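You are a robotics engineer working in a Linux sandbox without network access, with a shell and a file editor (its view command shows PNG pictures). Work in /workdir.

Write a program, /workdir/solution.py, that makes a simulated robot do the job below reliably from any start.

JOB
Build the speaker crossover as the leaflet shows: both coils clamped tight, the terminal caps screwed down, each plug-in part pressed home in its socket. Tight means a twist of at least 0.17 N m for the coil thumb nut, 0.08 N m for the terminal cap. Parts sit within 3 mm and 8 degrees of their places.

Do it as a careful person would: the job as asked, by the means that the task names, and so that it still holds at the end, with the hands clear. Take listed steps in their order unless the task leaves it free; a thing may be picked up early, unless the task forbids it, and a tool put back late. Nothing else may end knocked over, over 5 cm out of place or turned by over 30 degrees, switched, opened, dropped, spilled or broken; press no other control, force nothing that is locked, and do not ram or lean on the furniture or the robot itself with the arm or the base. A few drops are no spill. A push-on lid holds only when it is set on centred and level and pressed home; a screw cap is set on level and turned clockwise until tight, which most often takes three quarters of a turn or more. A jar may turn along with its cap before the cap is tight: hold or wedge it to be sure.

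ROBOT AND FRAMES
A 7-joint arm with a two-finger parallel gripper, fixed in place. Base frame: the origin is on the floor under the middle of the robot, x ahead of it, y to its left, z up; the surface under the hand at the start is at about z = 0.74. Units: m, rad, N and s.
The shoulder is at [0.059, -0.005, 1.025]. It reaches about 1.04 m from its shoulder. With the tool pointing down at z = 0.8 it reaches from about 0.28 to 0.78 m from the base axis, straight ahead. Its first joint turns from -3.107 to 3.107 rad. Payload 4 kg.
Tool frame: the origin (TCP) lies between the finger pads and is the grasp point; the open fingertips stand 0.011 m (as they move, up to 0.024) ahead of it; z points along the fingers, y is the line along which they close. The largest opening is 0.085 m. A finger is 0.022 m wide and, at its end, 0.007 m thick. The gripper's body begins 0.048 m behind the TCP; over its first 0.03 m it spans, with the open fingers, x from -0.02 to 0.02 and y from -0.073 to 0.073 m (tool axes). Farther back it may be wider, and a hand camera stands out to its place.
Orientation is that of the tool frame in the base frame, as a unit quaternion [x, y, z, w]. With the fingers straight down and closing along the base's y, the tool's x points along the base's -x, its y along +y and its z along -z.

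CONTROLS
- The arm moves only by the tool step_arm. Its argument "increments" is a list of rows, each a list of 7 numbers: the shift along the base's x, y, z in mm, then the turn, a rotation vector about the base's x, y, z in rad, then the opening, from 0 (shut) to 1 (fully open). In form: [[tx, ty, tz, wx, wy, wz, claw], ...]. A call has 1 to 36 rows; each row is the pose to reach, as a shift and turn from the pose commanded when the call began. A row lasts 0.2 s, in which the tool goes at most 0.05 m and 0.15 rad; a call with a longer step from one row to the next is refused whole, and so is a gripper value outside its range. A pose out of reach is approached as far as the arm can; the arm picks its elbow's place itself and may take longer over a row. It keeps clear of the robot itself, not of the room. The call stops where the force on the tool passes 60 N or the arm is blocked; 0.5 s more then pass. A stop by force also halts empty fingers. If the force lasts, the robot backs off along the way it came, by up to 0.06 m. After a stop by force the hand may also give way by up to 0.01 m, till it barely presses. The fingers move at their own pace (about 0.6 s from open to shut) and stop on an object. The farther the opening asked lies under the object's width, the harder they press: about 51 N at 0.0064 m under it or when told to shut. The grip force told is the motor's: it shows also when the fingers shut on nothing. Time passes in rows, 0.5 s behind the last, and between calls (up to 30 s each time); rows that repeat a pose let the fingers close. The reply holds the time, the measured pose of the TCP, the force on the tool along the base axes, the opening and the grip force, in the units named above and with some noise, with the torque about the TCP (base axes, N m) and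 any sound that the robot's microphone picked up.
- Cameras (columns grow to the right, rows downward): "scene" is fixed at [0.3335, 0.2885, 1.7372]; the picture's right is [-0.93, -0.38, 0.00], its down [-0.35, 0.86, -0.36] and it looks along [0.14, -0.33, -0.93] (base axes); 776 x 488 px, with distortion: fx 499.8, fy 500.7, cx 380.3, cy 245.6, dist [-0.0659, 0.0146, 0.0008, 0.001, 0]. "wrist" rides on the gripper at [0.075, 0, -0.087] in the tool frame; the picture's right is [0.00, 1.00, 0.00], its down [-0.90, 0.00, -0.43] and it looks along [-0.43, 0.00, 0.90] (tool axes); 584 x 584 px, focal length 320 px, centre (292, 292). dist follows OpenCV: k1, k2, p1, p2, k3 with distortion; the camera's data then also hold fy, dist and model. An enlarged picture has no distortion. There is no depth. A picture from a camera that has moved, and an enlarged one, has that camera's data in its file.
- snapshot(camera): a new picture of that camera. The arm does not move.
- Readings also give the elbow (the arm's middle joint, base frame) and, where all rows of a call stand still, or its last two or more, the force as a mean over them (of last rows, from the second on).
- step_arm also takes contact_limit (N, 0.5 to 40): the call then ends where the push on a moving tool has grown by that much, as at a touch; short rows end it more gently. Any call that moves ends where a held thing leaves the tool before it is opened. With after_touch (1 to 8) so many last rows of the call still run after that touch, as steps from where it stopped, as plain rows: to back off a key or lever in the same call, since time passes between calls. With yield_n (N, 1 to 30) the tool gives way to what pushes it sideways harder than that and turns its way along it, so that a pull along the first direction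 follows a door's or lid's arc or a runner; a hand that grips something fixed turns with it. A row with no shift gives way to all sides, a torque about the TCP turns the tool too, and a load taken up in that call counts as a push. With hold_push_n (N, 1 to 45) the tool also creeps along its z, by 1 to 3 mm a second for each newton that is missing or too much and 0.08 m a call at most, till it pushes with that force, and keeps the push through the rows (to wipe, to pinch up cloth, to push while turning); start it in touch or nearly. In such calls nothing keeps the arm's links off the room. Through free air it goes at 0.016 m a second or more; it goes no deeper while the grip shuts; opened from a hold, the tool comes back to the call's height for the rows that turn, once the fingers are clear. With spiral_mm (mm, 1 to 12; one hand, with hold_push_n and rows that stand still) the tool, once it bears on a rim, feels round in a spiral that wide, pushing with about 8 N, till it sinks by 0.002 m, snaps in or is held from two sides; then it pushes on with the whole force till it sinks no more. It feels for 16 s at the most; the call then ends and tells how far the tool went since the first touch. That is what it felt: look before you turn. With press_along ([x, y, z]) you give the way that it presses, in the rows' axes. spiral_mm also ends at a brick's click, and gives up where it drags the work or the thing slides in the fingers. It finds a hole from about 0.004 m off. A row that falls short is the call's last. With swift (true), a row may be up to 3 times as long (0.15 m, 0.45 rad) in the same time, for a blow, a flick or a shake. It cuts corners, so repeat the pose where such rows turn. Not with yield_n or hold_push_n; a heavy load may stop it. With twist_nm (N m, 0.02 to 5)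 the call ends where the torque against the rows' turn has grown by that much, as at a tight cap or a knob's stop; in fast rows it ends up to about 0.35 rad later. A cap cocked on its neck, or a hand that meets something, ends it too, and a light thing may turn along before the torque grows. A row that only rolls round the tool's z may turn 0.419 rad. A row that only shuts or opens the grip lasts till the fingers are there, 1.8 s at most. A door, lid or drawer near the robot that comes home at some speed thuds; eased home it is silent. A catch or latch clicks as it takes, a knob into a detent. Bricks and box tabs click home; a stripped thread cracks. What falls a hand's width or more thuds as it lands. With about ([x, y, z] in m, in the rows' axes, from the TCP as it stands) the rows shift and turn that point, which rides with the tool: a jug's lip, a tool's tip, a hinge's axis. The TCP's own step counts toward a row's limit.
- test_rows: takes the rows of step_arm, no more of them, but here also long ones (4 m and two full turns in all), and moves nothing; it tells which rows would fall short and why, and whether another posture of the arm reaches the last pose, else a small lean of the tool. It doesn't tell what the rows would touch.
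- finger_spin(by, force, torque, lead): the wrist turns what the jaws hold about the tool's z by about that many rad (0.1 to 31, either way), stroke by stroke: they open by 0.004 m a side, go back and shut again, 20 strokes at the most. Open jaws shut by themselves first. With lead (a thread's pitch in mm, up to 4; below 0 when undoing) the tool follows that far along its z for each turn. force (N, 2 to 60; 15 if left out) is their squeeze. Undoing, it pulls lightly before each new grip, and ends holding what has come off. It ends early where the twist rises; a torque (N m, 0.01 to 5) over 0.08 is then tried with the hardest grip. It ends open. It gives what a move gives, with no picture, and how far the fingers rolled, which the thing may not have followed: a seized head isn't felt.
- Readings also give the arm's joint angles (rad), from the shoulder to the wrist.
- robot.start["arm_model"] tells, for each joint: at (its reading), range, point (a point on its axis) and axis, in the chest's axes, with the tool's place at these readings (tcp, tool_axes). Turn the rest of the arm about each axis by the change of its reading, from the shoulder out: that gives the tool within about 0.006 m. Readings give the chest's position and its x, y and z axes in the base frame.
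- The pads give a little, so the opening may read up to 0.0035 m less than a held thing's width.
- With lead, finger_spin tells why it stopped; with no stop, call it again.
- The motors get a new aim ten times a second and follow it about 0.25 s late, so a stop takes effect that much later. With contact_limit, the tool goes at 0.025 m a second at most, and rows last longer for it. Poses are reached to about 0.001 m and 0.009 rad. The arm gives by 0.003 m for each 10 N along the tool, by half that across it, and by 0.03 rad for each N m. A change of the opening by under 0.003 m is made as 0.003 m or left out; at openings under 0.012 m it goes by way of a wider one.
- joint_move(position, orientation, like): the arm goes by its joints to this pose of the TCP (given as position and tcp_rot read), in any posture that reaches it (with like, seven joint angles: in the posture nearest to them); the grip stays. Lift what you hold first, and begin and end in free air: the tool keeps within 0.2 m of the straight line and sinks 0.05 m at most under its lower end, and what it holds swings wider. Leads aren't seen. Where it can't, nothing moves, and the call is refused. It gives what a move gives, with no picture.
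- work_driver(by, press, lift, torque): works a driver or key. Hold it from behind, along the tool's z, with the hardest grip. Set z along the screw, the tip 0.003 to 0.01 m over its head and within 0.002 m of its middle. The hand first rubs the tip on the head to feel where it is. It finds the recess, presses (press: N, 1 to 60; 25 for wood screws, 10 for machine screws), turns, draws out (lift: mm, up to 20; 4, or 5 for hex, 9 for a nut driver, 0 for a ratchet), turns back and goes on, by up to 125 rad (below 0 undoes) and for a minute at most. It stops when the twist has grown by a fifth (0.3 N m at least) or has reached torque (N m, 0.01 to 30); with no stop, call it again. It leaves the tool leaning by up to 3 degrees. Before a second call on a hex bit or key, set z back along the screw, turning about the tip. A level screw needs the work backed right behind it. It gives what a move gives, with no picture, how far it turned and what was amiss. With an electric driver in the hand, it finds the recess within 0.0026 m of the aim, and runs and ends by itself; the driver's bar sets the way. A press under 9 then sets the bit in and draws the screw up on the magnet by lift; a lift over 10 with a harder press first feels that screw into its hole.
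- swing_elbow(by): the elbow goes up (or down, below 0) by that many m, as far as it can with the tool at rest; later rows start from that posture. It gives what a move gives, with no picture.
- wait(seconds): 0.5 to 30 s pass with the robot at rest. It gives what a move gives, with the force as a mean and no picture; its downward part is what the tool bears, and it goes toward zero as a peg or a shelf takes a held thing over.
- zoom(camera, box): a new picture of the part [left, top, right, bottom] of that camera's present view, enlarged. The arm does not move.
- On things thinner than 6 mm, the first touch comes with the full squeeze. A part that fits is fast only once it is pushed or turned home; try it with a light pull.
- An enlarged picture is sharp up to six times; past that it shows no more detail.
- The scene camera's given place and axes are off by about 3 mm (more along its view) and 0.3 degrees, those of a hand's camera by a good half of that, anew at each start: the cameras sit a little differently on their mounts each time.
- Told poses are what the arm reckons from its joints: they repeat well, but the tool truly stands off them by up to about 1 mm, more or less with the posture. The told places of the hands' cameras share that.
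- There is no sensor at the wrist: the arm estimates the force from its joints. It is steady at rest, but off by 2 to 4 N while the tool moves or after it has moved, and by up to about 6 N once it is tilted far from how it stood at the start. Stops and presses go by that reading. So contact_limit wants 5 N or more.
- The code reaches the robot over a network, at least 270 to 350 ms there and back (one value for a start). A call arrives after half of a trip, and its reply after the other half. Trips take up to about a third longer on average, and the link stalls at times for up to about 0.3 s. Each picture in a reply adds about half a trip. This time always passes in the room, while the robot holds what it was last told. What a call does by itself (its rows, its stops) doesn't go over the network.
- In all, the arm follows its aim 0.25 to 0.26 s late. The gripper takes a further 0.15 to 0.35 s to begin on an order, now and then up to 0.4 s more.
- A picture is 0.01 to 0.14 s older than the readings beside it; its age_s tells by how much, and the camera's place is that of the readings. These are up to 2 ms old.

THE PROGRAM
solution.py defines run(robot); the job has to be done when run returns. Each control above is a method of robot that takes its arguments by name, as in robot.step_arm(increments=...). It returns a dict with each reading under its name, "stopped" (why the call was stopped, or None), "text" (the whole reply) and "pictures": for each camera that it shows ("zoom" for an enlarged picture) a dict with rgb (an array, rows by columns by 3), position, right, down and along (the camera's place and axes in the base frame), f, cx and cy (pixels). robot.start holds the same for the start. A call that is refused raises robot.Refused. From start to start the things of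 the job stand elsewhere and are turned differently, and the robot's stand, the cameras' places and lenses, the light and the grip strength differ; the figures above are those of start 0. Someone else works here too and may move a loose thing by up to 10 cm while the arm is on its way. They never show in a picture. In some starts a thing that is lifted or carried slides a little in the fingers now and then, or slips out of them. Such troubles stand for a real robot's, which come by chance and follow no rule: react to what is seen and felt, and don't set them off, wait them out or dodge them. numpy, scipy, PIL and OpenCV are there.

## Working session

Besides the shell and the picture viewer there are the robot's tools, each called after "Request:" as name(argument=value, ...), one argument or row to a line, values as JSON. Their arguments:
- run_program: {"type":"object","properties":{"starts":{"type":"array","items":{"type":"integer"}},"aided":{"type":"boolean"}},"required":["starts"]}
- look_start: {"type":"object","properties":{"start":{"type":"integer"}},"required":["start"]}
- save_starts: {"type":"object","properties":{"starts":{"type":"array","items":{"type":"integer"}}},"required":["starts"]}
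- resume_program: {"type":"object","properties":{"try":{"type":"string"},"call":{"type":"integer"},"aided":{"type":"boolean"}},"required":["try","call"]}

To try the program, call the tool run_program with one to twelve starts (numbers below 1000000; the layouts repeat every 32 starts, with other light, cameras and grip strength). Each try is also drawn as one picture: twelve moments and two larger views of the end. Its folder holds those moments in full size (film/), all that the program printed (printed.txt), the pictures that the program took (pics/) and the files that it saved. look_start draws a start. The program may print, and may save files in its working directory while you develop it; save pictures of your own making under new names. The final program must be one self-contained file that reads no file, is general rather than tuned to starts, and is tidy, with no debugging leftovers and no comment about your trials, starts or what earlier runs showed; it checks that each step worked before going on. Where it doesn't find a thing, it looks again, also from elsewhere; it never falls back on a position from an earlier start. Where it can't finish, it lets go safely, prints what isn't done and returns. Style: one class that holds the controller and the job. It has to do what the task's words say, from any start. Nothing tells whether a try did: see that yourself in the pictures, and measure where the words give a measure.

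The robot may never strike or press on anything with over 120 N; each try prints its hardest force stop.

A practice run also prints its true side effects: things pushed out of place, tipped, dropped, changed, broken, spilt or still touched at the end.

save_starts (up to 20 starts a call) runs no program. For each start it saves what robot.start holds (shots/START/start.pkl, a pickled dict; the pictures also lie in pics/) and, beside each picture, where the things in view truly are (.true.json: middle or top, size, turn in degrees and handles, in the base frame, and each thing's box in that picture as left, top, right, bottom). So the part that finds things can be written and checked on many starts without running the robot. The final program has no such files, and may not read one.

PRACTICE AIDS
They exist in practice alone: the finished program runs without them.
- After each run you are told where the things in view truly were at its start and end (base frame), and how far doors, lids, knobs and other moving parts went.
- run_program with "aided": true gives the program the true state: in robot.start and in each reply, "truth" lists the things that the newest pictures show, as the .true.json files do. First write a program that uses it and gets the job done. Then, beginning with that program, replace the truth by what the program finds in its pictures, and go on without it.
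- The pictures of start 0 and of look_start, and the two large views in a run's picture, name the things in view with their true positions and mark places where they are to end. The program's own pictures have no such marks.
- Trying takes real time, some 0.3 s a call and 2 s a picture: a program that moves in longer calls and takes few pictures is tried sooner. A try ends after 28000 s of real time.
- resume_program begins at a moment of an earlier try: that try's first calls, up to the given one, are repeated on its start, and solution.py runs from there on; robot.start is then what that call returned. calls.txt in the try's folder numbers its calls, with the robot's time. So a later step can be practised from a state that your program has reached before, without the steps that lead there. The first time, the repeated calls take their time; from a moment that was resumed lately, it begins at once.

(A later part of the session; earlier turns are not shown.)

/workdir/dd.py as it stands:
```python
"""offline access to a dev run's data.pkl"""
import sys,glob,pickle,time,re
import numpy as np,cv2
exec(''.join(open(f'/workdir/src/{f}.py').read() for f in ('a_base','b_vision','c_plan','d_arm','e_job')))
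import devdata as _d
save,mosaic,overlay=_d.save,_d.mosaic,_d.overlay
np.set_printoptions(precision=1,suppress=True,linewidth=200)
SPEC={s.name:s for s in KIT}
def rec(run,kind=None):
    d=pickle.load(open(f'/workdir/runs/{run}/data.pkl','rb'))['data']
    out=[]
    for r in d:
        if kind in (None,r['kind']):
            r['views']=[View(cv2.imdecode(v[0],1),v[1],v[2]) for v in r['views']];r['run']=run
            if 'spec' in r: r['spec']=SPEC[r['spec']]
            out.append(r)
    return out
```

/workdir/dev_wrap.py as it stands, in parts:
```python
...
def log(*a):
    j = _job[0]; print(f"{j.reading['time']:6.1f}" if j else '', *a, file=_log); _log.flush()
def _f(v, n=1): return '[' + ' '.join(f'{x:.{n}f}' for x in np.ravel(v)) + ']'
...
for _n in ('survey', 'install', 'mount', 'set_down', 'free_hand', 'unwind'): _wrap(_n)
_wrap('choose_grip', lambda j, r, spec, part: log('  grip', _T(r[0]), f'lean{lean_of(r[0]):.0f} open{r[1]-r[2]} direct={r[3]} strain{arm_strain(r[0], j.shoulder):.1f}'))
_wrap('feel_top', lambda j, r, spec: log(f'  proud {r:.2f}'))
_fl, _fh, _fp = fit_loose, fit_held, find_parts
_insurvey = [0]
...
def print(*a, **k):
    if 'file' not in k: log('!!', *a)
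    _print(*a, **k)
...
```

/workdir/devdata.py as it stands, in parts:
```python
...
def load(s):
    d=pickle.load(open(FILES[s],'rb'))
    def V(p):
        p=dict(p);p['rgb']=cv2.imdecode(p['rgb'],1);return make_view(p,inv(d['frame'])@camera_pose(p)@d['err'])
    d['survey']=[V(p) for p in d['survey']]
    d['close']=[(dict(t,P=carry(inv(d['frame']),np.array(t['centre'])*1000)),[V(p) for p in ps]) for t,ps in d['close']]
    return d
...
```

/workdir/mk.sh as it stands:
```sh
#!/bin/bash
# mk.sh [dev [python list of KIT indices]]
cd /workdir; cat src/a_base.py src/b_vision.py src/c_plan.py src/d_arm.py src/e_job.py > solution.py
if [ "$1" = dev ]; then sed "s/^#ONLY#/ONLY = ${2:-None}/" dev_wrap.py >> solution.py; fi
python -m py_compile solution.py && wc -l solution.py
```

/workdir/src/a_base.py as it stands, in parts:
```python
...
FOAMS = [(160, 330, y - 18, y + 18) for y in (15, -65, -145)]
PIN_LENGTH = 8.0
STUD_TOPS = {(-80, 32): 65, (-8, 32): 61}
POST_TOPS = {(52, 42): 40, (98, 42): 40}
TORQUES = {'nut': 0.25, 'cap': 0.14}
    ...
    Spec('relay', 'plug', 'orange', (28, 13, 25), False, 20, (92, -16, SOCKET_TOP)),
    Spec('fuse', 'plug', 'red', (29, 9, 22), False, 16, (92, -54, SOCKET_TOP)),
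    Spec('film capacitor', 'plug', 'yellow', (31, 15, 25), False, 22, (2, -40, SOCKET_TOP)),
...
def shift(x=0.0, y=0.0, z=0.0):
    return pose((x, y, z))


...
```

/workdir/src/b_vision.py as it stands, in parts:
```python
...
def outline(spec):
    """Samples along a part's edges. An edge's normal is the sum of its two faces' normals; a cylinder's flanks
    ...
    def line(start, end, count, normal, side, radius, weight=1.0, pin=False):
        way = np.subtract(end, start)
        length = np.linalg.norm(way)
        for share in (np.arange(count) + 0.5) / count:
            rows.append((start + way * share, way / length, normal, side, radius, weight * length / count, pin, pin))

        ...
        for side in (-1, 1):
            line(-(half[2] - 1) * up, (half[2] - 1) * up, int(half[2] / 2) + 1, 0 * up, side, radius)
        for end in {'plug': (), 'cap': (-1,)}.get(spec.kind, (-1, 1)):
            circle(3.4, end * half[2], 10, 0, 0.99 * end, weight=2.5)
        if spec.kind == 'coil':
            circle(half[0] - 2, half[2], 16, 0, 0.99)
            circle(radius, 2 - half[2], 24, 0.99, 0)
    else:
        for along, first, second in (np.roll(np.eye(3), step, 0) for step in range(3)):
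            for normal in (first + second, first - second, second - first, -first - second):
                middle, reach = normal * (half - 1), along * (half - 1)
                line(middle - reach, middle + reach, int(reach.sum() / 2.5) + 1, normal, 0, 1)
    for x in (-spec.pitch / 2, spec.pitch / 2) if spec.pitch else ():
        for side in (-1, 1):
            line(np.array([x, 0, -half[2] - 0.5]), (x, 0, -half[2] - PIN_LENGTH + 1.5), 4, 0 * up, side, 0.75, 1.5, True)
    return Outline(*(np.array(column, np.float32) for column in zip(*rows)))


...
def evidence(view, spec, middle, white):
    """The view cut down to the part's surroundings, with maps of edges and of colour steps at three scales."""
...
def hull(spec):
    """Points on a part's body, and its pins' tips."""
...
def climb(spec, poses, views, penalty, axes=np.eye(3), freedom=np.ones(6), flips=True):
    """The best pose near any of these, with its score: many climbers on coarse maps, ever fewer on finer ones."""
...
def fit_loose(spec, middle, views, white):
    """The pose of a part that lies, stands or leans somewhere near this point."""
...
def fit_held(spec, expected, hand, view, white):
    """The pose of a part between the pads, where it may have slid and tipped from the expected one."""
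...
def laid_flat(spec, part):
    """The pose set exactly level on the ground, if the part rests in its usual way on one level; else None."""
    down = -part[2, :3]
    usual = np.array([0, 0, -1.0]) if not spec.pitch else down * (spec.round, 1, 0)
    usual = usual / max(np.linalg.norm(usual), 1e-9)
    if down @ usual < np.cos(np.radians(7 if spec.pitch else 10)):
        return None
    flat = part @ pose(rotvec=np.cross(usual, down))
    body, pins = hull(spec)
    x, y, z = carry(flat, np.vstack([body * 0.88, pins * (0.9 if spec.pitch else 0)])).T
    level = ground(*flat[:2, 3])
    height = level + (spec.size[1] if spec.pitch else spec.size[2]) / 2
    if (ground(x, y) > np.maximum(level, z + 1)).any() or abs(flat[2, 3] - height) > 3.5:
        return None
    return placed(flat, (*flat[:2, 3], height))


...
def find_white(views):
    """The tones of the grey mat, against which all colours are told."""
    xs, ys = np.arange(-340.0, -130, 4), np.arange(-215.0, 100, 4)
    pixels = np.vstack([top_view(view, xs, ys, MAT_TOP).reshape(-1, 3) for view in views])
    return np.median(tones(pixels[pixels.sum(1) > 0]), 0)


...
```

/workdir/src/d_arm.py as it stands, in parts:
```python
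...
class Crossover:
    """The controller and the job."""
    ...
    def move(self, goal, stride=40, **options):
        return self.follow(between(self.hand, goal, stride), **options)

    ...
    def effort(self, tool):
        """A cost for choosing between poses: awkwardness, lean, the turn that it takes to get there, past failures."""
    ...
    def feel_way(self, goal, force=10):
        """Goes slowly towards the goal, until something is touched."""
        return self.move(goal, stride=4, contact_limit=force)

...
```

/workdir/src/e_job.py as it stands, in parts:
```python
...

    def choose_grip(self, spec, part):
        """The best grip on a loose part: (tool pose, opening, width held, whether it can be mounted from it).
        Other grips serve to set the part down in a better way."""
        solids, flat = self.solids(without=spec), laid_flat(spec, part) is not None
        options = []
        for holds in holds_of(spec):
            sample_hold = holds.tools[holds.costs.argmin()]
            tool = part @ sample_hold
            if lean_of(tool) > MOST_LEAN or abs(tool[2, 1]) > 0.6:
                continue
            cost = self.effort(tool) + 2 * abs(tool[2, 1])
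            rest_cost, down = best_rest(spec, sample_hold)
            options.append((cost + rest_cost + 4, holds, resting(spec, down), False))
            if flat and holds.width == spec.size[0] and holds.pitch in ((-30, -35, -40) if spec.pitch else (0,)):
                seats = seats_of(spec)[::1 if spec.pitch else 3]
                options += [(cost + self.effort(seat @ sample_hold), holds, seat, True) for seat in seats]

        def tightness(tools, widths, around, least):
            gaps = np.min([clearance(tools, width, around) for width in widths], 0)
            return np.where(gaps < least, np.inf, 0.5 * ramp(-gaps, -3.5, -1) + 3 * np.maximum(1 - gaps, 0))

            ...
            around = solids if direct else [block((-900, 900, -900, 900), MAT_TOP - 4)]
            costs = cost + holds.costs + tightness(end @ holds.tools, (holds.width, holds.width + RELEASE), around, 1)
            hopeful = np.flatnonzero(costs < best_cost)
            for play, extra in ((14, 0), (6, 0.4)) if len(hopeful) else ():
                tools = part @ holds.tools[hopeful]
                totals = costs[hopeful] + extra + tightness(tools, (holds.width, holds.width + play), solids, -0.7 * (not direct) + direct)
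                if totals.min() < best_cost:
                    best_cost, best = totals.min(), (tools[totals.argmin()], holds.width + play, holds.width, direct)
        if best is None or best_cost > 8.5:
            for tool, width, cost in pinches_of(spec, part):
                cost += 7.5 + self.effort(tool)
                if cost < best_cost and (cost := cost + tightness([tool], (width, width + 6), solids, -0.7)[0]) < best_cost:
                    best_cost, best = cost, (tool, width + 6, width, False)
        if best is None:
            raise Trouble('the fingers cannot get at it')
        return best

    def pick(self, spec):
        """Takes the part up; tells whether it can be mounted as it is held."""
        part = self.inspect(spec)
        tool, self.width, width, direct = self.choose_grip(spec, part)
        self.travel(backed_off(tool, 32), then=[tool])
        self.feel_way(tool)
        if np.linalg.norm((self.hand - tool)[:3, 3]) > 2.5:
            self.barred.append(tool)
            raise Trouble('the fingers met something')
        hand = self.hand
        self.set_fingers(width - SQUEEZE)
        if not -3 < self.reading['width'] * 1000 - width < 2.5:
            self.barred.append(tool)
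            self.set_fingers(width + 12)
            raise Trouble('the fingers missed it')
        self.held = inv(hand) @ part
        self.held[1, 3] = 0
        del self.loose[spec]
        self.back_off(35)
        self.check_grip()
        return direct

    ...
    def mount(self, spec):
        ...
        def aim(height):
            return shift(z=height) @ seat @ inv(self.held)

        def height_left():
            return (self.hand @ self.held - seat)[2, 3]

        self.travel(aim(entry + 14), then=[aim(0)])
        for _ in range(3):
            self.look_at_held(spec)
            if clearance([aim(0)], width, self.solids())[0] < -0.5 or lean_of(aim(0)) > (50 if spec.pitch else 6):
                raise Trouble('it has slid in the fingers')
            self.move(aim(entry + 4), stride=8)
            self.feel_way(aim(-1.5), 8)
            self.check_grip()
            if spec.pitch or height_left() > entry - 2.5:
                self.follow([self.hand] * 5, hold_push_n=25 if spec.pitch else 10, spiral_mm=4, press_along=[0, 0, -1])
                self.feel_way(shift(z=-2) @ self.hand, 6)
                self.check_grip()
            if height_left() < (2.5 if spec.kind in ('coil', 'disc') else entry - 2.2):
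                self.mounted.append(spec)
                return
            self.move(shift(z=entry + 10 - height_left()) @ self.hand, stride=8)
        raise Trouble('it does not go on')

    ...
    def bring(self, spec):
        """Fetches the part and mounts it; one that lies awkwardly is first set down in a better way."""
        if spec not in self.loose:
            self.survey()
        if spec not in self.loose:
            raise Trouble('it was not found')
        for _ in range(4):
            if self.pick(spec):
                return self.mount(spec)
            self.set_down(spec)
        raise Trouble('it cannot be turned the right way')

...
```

```bash
cd /workdir && sed -n 4,200p runs/019_start18/log.txt | cut -c1-215; echo; grep -A14 "install fuse" runs/019_start0/log.txt | cut -c1-200
```

```text
  99.5   seen [45.1 -128.8 14.5] z[-1.00 -0.05 0.00] x[0.05 -1.00 -0.00] [0.78 0.81] flat err[-0.0 0.1 0.7] tilt90
  99.5   grip [31.5 -129.5 33.9] z[0.86 0.05 -0.50] x[0.50 0.03 0.87] lean60 open14 direct=True strain0.0
 108.8    #57 step_a 10 [31.5 -129.7 33.1] F[-2 1 1] w40.8 g0  
 110.3    #58 step_a [31.5 -129.8 33.1] F[-2 0 1] w25.8 g34  
 111.8 #59 mount white resistor
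 117.2   held d [-0.3 -0.0 -0.2] rot [-0.3 -0.2 -0.8] sc0.00/0.00 err[-0.2 0.4 0.7] tilt0/1
 121.2    #64 step_a 8 [47.4 3.1 62.3] F[1 -0 1] w25.8 g35 row 4: TOUCH 
 130.7    #65 step_a 25 4 [0, 0, -1] [48.4 4.0 55.1] F[-0 2 2] w25.8 g33 row 5: it sank and bears again, or is held from two sides {'the tool went since the first touch': [0.0005, -0.001, -0.0069], 'heard': 'snap'}
 131.7    #66 step_a 6 [48.4 4.1 55.1] F[-1 2 4] w25.8 g34  
 133.2    #67 step_a [48.5 4.2 53.1] F[0 1 1] w29.9 g0  
 139.9    #71 step_a 7 [48.3 -15.4 78.3] F[-1 1 2] w0.0 g36 row 6: TOUCH 
 139.9   proud -0.09
 141.2 #72 install grey resistor
 148.9   seen [141.1 -141.5 14.5] z[-0.05 -1.00 -0.00] x[1.00 -0.05 0.00] [0.59 0.47] flat err[-0.0 0.3 0.7] tilt90
 148.9   grip [135.1 -137.3 34.2] z[-0.00 0.00 -1.00] x[1.00 -0.00 -0.00] lean0 open6 direct=False strain0.0
 158.0    #81 step_a 10 [134.9 -136.8 33.9] F[1 1 2] w38.4 g0  
 159.5    #82 step_a [134.9 -137.1 34.3] F[1 1 0] w32.3 g38  
 160.9 #83 set_down grey resistor
 168.0    #86 step_a 7 [-43.1 -151.0 34.0] F[1 0 3] w32.3 g38 row 8: TOUCH 
 169.3    #87 step_a [-43.2 -151.0 34.0] F[1 1 2] w43.9 g0  
 176.2   seen [-39.8 -157.6 14.5] z[-0.49 -0.87 -0.00] x[0.87 -0.49 0.00] [0.56 0.54] flat err[-0.5 -0.1 0.7] tilt90
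 176.2   grip [-46.5 -169.5 33.9] z[0.42 0.76 -0.50] x[0.24 0.44 0.87] lean60 open14 direct=True strain0.0
 185.4    #97 step_a 10 [-46.4 -170.2 33.7] F[-2 -0 1] w40.5 g0  
 186.9    #98 step_a [-46.7 -170.0 33.9] F[-2 -0 1] w25.8 g34  
 188.3 #99 mount grey resistor
 193.3   held d [-0.2 0.3 0.6] rot [-0.4 0.5 -0.8] sc0.00/0.00 err[0.2 0.5 0.4] tilt0/1
 197.3    #104 step_a 8 [47.6 -34.8 63.3] F[-0 0 3] w25.8 g34 row 4: TOUCH 
 213.4    #105 step_a 25 4 [0, 0, -1] [48.3 -33.3 54.9] F[1 1 2] w25.8 g34 row 5: it sank and bears again, or is held from two sides {'the tool went since the first touch': [0.0012, -0.001, -0.0078], 'heard': 'snap'
 214.4    #106 step_a 6 [48.3 -33.2 54.9] F[0 1 5] w25.8 g35  
 216.6    #107 step_a [48.3 -33.3 54.9] F[1 1 1] w29.6 g0  
 223.3    #111 step_a 7 [48.4 -53.6 77.9] F[0 1 3] w0.0 g35 row 6: TOUCH 
 223.3   proud -0.49
 224.5 #112 install fuse
 230.7   seen [212.0 -186.1 13.5] z[-0.99 -0.14 0.00] x[0.14 -0.99 0.00] [0.59 0.64] flat err[0.5 0.2 -0.3] tilt88
 230.7   grip [216.0 -185.4 34.4] z[0.00 -0.00 -1.00] x[-0.17 0.98 -0.00] lean0 open6 direct=False strain0.0
 241.7    #121 step_a 10 [216.2 -185.6 33.9] F[0 -0 3] w36.4 g0  
 243.1    #122 step_a [216.3 -185.5 34.4] F[0 -1 3] w29.9 g35  
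 244.6 #123 set_down fuse
 252.4    #126 step_a 7 [-37.7 -153.4 34.4] F[0 1 2] w29.9 g34 row 7: TOUCH 
 253.8    #127 step_a [-37.6 -153.3 34.5] F[0 1 2] w42.2 g0  
 260.6   seen [-39.2 -157.3 13.5] z[-0.47 -0.88 -0.00] x[0.88 -0.47 0.00] [0.70 0.63] flat err[0.1 0.3 -0.3] tilt88
 260.6   grip [-46.4 -170.6 33.8] z[0.41 0.76 -0.50] x[0.24 0.44 0.87] lean60 open14 direct=True strain0.0
 270.0    #137 step_a 10 [-45.4 -170.5 33.4] F[-0 -1 0] w42.8 g0  
 272.1    #138 step_a [-45.3 -170.8 33.8] F[0 -1 -0] w29.6 g43  
 273.6 #139 mount fuse
 278.2   held d [0.1 -0.2 0.3] rot [-0.0 0.7 0.0] sc0.42/0.29 err[0.5 0.7 -0.0] tilt3/1
 282.1    #144 step_a 8 [91.4 -34.0 62.7] F[2 -2 4] w29.6 g43 row 4: TOUCH 
 299.6    #145 step_a 25 4 [0, 0, -1] [91.2 -37.7 61.8] F[3 -8 9] w29.6 g43  {'the tool went since the first touch': [-0.0037, 0.0008, -0.0005]}
 300.7    #146 step_a 6 [91.2 -37.7 61.8] F[4 -7 11] w29.6 g43  
 301.9   held d [-0.1 0.6 -0.6] rot [2.1 0.2 -0.7] sc0.42/0.15 err[-0.0 -0.3 -0.0] tilt7/2
 303.8    #149 step_a [89.9 -34.1 67.0] F[1 1 0] w29.6 g43  
 305.6    #150 step_a 8 [90.3 -35.1 62.5] F[-0 0 2] w29.6 g42 row 4: TOUCH 
 313.9    #151 step_a 25 4 [0, 0, -1] [92.7 -35.3 59.8] F[1 1 -2] w29.6 g42 row 5: it sank and bears again, or is held from two sides {'the tool went since the first touch': [-0.0009, -0.0024, -0.0022]}
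 315.0    #152 step_a 6 [92.7 -35.2 60.0] F[0 1 3] w29.6 g42  
 316.5    #153 step_a [92.7 -35.3 58.7] F[-0 -0 1] w33.3 g0  
 323.0    #157 step_a 7 [92.6 -53.5 80.9] F[1 -0 2] w0.0 g34 row 6: TOUCH 
 323.0   proud 4.51
 325.8    #158 step_a 40 [92.3 -51.5 75.1] F[-8 1 40] w0.0 g34  {'heard': 'snap'}
 331.2    #162 step_a 7 [92.4 -53.9 75.7] F[-0 -0 2] w0.0 g34 row 6: TOUCH 
 331.2   proud -0.69
 332.5 #163 install midrange capacitor
 339.2   seen [151.1 71.2 18.0] z[-0.22 0.98 -0.00] x[-0.15 -0.03 -0.99] [0.38 0.61] flat err[0.1 -0.1 0.2] tilt90
 339.2   grip [155.9 64.1 38.7] z[-0.15 -0.03 -0.99] x[-0.22 0.98 -0.00] lean9 open14 direct=False strain0.0
 347.8    #172 step_a 10 [155.6 64.2 38.0] F[-0 0 1] w32.3 g0  
 349.4    #173 step_a [155.7 64.3 38.4] F[-0 0 1] w18.0 g30  
 350.8 #174 set_down midrange capacitor
 358.1    #177 step_a 7 [-29.3 -153.6 38.6] F[0 -0 8] w18.0 g30  
 360.0    #178 step_a [-29.2 -154.0 38.6] F[1 0 1] w29.6 g0  
 367.4   seen [-37.3 -154.7 18.0] z[-1.00 0.01 -0.00] x[0.00 0.14 -0.99] [0.44 0.56] flat err[-0.2 0.4 0.2] tilt90
 367.4   grip [-51.0 -152.3 37.2] z[0.77 -0.08 -0.64] x[0.64 0.09 0.76] lean50 open14 direct=True strain0.0
 381.3    #189 step_a 10 [-51.0 -152.3 36.8] F[-0 1 1] w32.0 g0  
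 382.8    #190 step_a [-51.0 -152.3 37.6] F[-1 1 1] w17.7 g31  
 384.4 #191 mount midrange capacitor
 388.7   held d [-0.2 -0.3 0.4] rot [-0.1 -0.4 1.2] sc0.28/0.21 err[1.0 0.8 -0.1] tilt0/0
 392.6    #196 step_a 8 [-25.0 -35.2 65.7] F[1 1 2] w17.7 g30 row 4: TOUCH 
 399.1    #197 step_a 25 4 [0, 0, -1] [-23.1 -34.4 54.3] F[2 0 2] w17.7 g32 row 5: it sank and bears again, or is held from two sides {'the tool went since the first touch': [0.0004, -0.0019, -0.0112], 'heard': 'sna
 400.2    #198 step_a 6 [-23.1 -34.4 54.3] F[1 -0 6] w17.7 g31  
 402.1    #199 step_a [-23.1 -34.4 54.3] F[2 0 2] w21.8 g0  
 409.3    #203 step_a 7 [-43.9 -38.9 83.9] F[1 -0 4] w0.0 g35 row 6: TOUCH 
 409.3   proud -0.49
 412.8 !! The crossover is built.

 209.5 #101 install fuse
 216.6   seen [324.4 -23.5 13.5] z[0.30 0.95 0.00] x[-0.95 0.30 -0.00] [0.35 0.37] flat err[0.2 -0.1 -0.0] tilt88
 216.6   grip [323.8 -25.4 35.8] z[0.00 0.00 -1.00] x[0.30 0.95 0.00] lean0 open14 direct=False strain0.0
 225.5    #110 step_a 10 [323.0 -25.7 35.9] F[2 -0 1] w43.2 g0  
 227.6    #111 step_a [322.9 -25.7 36.2] F[2 -0 2] w28.8 g38  
 229.0 #112 set_down fuse
 236.9    #115 step_a 7 [36.1 -155.1 36.3] F[1 0 -0] w28.8 g38 row 7: TOUCH 
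 238.3    #116 step_a [36.1 -155.1 36.2] F[1 0 -1] w40.8 g0  
 246.6   seen [33.9 -153.7 13.5] z[-0.86 0.50 0.00] x[-0.50 -0.86 0.00] [0.72 0.44] flat err[0.4 0.0 -0.0] tilt88
 246.6   grip [33.9 -153.7 35.8] z[-0.00 0.00 -1.00] x[-0.86 0.50 0.00] lean0 open14 direct=False strain0.0
 255.2    #126 step_a 10 [33.5 -153.5 35.1] F[0 1 2] w43.2 g0  
 257.4    #127 step_a [33.7 -153.7 35.0] F[0 1 2] w30.0 g50  
 258.9 #128 set_down fuse
 264.7    #131 step_a 7 [33.8 -154.3 35.1] F[2 0 1] w30.0 g50 row 7: TOUCH 
 266.2    #132 step_a [33.7 -154.0 35.1] F[2 0 1] w41.6 g0  
```

```bash
cd /workdir && cat > /tmp/v1.py <<'E'
import sys;sys.path.insert(0,'/workdir')
from dd import *
R=sum((rec(r,'held') for r in sys.argv[1:]),[])
save([overlay(r['views'][0],r['spec'],r['T'],size=390,txt=f"{r['run']} #{r['n']}") for r in R][:12],4)
E
OMP_NUM_THREADS=1 python /tmp/v1.py 019_start18 018_start0 019_start0
```

```text
(no output)
```

View /workdir/pics/a.png

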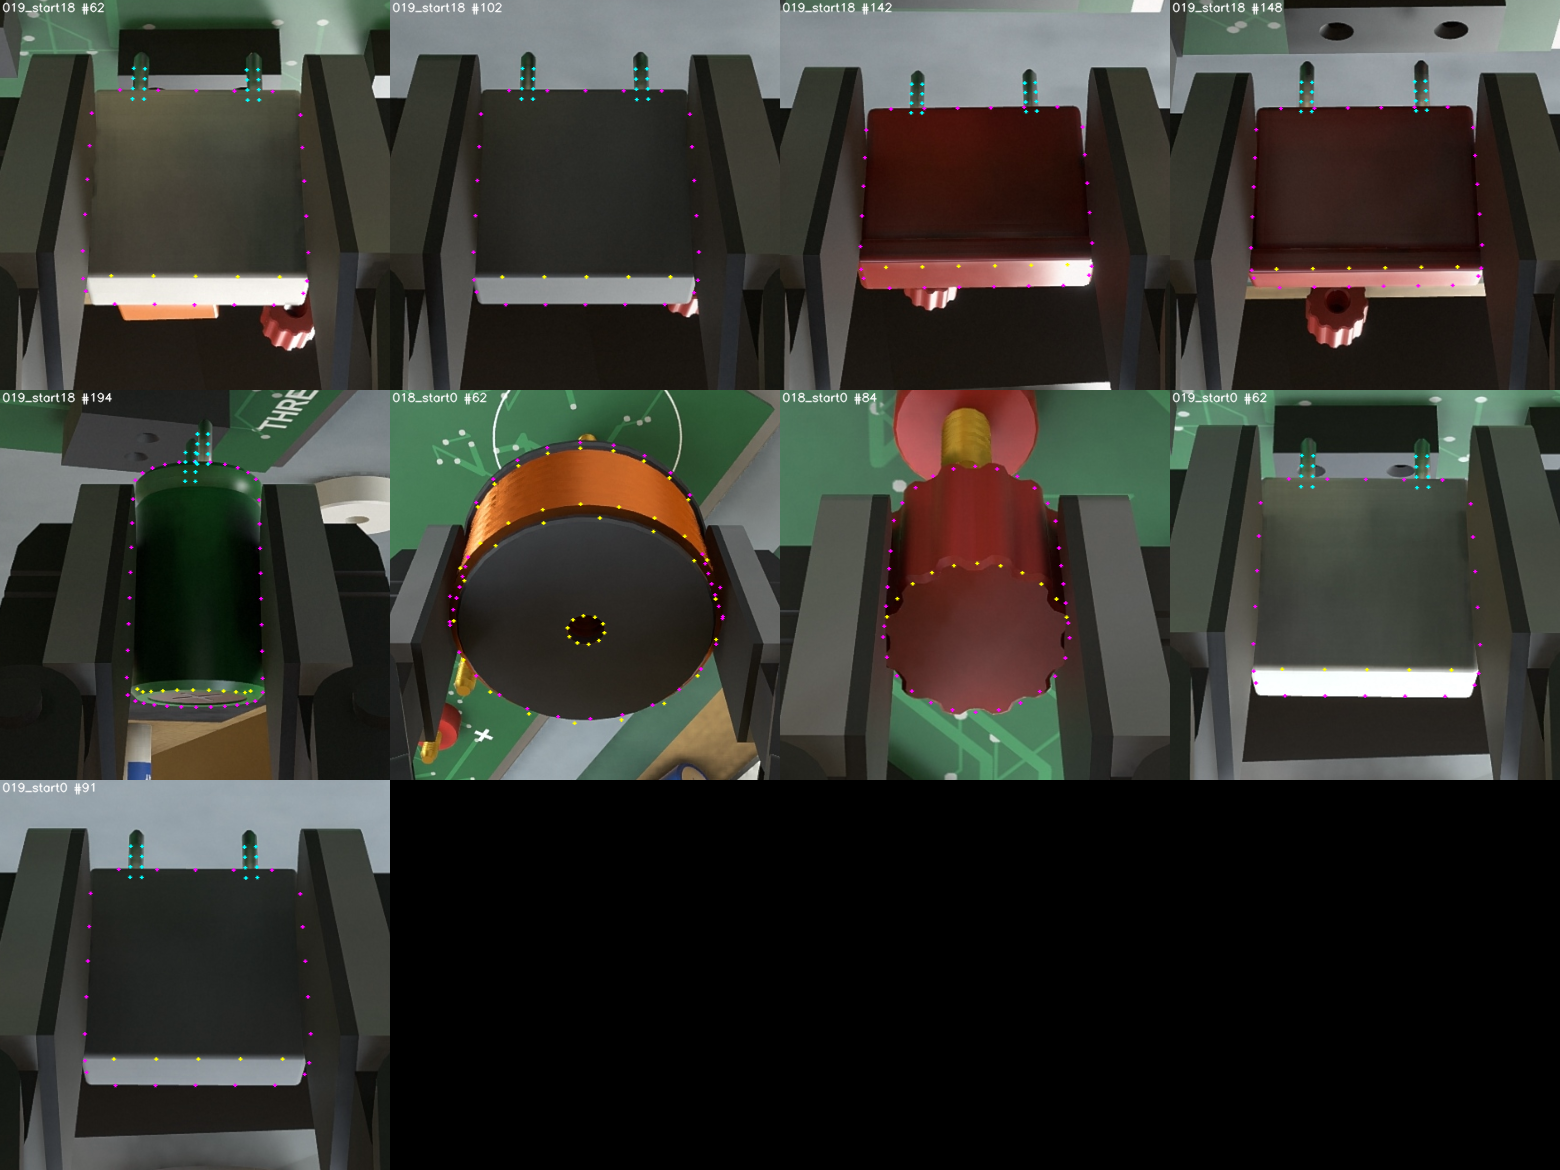

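```bash
cd /workdir
python - <<'E'
b=open('src/b_vision.py').read()
old=b[b.index("        for along, first, second in"):b.index("    for x in (-spec.pitch / 2")]
new='''        boxes = [(half, 0)]
        if spec.name == 'fuse':
            overhang, height = FUSE_LIP
            boxes = [(half - (overhang, overhang, height / 2), -height / 2), (np.append(half[:2], height / 2), half[2] - height / 2)]
        for (corner, level), (along, first, second) in product(boxes, [np.roll(np.eye(3), step, 0) for step in range(3)]):
            for normal in (first + second, first - second, second - first, -first - second):
                middle, reach = normal * (corner - 0.7) + level * up, along * (corner - 0.7)
                if normal[2] * level >= 0:
                    line(middle - reach, middle + reach, int(reach.sum() / 2.5) + 1, normal, 0, 0.7)
'''
b=b.replace(old,new)
b=b.replace('''    usual = usual / max(np.linalg.norm(usual), 1e-9)
''','''    if spec.name == 'fuse':
        usual[2] = -FUSE_LIP[0] / spec.size[2]
    usual = usual / max(np.linalg.norm(usual), 1e-9)
''').replace("height = level + (spec.size[1] if spec.pitch else spec.size[2]) / 2","height = level + (body @ usual).max() + 0.15")
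open('src/b_vision.py','w').write(b)
a=open('src/a_base.py').read()
a=a.replace("(29, 9, 22)","(30, 10, 22)").replace("PIN_LENGTH = 8.0\n","PIN_LENGTH = 8.0\nFUSE_LIP = (1.0, 3.0)  # how far it stands out, and its height\n")
open('src/a_base.py','w').write(a)
E
cat > /tmp/t20.py <<'E'
import sys;sys.path.insert(0,'/workdir')
import dd,devdata
from dd import *
data=[]
for s in (4,7,8,11,13,15):
    d=devdata.load(s);W=find_white(d['survey'])
    data+=[(t,vs,W) for t,vs in d['close'] if t['name']=='speaker fuse']
sp=SPEC['fuse'];base=[fit_loose(sp,t['P'],vs,W) for t,vs,W in data]
maps=[[evidence(v,sp,T[:3,3],W) for v in vs] for T,(t,vs,W) in zip(base,data)]
held=[r for r in rec('019_start18','held') if r['spec']==sp]
hm=[[evidence(r['views'][0],sp,r['T'][:3,3],r['white'])] for r in held]
for lip in [(1,2),(1,2.5),(1,3),(1,3.5),(1,4),(.7,3),(.7,2.5),(1.3,3)]:
    dd.FUSE_LIP=lip;outline.cache_clear();hull.cache_clear()
    R=[climb(sp,T[None].copy(),m,lambda p:0,flips=False) for T,m in zip(base+[r['T'] for r in held],maps+hm)]
    print(lip,np.mean([r[0] for r in R[:6]]).round(3),np.round([r[0]*100 for r in R[6:]]),[round(float(np.degrees(np.arccos(r[1][2,2]))),1) for r in R])
dd.FUSE_LIP=(1,3);outline.cache_clear();hull.cache_clear()
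save([overlay(vs[i],sp,T,size=390) for T,(t,vs,W) in list(zip(base,data))[:1] for i in (0,1)]+[overlay(r['views'][0],sp,fit_held(sp,r['expected'],r['hand'],r['views'][0],r['white']),size=390) for r in held],4)
E
OMP_NUM_THREADS=1 python /tmp/t20.py
```

```text
(1, 2) 0.586 [59. 61.] [85.7, 87.7, 89.8, 88.3, 85.0, 88.6, 4.2, 27.3]
(1, 2.5) 0.587 [59. 60.] [85.6, 87.3, 89.9, 88.4, 84.8, 88.2, 4.9, 27.3]
(1, 3) 0.588 [56. 53.] [85.7, 87.5, 90.4, 88.0, 85.2, 88.2, 5.1, 8.5]
(1, 3.5) 0.589 [56. 52.] [85.6, 88.1, 90.1, 88.4, 85.2, 88.4, 5.4, 9.1]
(1, 4) 0.586 [58. 52.] [85.6, 87.9, 90.3, 88.7, 85.4, 88.5, 5.1, 8.0]
(0.7, 3) 0.667 [58. 60.] [85.0, 86.5, 88.9, 88.9, 85.8, 88.8, 12.8, 27.4]
(0.7, 2.5) 0.667 [59. 61.] [85.0, 86.9, 88.8, 89.0, 85.6, 88.9, 12.0, 27.7]
(1.3, 3) 0.52 [50. 58.] [86.2, 87.9, 92.0, 89.5, 84.0, 89.5, 6.2, 8.9]
```

View /workdir/pics/a.png

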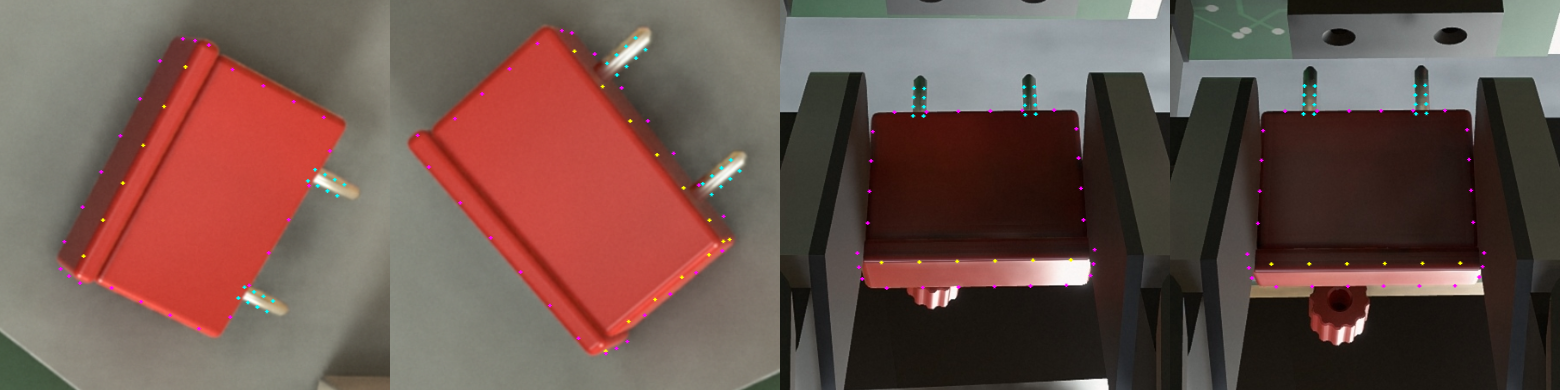

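```bash
cd /workdir && python - <<'E'
b=open('src/b_vision.py').read()
b=b.replace('''(x, 0, -half[2] - PIN_LENGTH + 1.5), 4, 0 * up, side, 0.75, 1.5, True)
''','''(x, 0, -half[2] - PIN_LENGTH + 1.5), 4, 0 * up, side, 0.75, 1.5, True)
''')
open('src/b_vision.py','w').write(b)
t=open('/tmp/t20.py').read()
t=t.replace("for lip in [(1,2),(1,2.5),(1,3),(1,3.5),(1,4),(.7,3),(.7,2.5),(1.3,3)]:","for lip,sz in [((.6,3),(30,10,22)),((.45,3),(30,10,22)),((.3,3),(30,10,22)),((.6,3),(30.2,10.2,22)),((.6,3),(30.6,10.2,22)),((.5,2.4),(30,10,22)),((.5,3),(30,9.4,22)),((.5,3),(30,10,22.4)),((.5,3),(30,10,21.6))]:\n    sp=sp._replace(size=sz)").replace("print(lip,","print(lip,sz,")
t=t[:t.index("dd.FUSE_LIP=(1,3)")]
open('/tmp/t20.py','w').write(t)
E
OMP_NUM_THREADS=1 python /tmp/t20.py
```

```text
(0.6, 3) (30, 10, 22) 0.675 [58. 56.] [84.8, 87.3, 88.3, 89.0, 86.3, 88.8, 13.1, 11.5]
(0.45, 3) (30, 10, 22) 0.648 [64. 52.] [84.3, 85.6, 88.8, 89.1, 86.4, 89.3, 3.7, 13.1]
(0.3, 3) (30, 10, 22) 0.593 [60. 59.] [83.4, 86.6, 89.0, 89.1, 85.6, 89.6, 4.0, 27.8]
(0.6, 3) (30.2, 10.2, 22) 0.657 [61. 56.] [85.3, 86.8, 88.3, 89.1, 86.6, 89.2, 4.4, 8.8]
(0.6, 3) (30.6, 10.2, 22) 0.598 [60. 60.] [84.1, 87.8, 89.2, 89.2, 85.8, 89.6, 4.2, 27.5]
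(0.5, 2.4) (30, 10, 22) 0.663 [59. 58.] [83.9, 86.1, 88.0, 89.0, 86.4, 89.3, 9.0, 27.7]
(0.5, 3) (30, 9.4, 22) 0.679 [57. 53.] [84.2, 86.9, 88.1, 88.8, 86.0, 88.6, 12.3, 10.0]
(0.5, 3) (30, 10, 22.4) 0.615 [62. 64.] [74.0, 84.1, 87.2, 89.4, 86.5, 90.3, 4.7, 27.5]
(0.5, 3) (30, 10, 21.6) 0.658 [56. 62.] [86.1, 86.3, 87.7, 87.6, 85.3, 87.5, 8.0, 19.0]
```

```bash
cd /workdir && python - <<'E'
a=open('src/a_base.py').read()
a=a.replace("FUSE_LIP = (1.0, 3.0)","FUSE_LIP = (0.6, 3.0)")
open('src/a_base.py','w').write(a)
b=open('src/b_vision.py').read()
b=b.replace("usual[2] = -FUSE_LIP[0] / spec.size[2]","usual[2] = -FUSE_LIP[0] / (spec.size[2] - FUSE_LIP[1])")
open('src/b_vision.py','w').write(b)
e=open('src/e_job.py').read()
e=e.replace("def choose_grip(self, spec, part):","def choose_grip(self, spec, part, detour):").replace("Other grips serve to set the part down in a better way.","Other grips serve to set the part down in a better way; `detour` is what that costs.")
e=e.replace("cost + rest_cost + 4, holds","cost + rest_cost + detour, holds").replace("if best is None or best_cost > 8.5:","if best_cost > detour + 4.5:").replace("cost += 7.5 + self.effort(tool)","cost += detour + 3.5 + self.effort(tool)")
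e=e.replace("def pick(self, spec):","def pick(self, spec, detour):").replace("self.choose_grip(spec, part)","self.choose_grip(spec, part, detour)")
e=e.replace('''        for _ in range(4):
            if self.pick(spec):''','''        for detour in (4, 8, 12, 12):
            if self.pick(spec, detour):''')
e=e.replace('''            self.move(aim(entry + 4), stride=8)
            self.feel_way(aim(-1.5), 8)
''','''            for height in (7, 4.5, 2.5):
                self.move(aim(entry + height), stride=8)
            self.feel_way(aim(-1.5), 8)
''')
e=e.replace("            self.move(shift(z=entry + 10 - height_left()) @ self.hand, stride=8)","            self.move(shift(z=entry + 12 - height_left()) @ self.hand, stride=8)")
open('src/e_job.py','w').write(e)
w=open('dev_wrap.py').read()
w=w.replace("lambda j, r, spec, part: log('  grip'","lambda j, r, spec, part, detour: log('  grip'")
w=w.replace("_fl, _fh, _fp =","""_fw = Crossover.feel_way
def _feel(self, goal, force=10):
    a = (self.hand - goal)[:3, 3]; r = _fw(self, goal, force); log('      off before', _f(a), 'after', _f((self.hand - goal)[:3, 3])); return r
Crossover.feel_way = _feel
_fl, _fh, _fp =""")
open('dev_wrap.py','w').write(w)
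E
./mk.sh dev
```

```text
1445 solution.py
```

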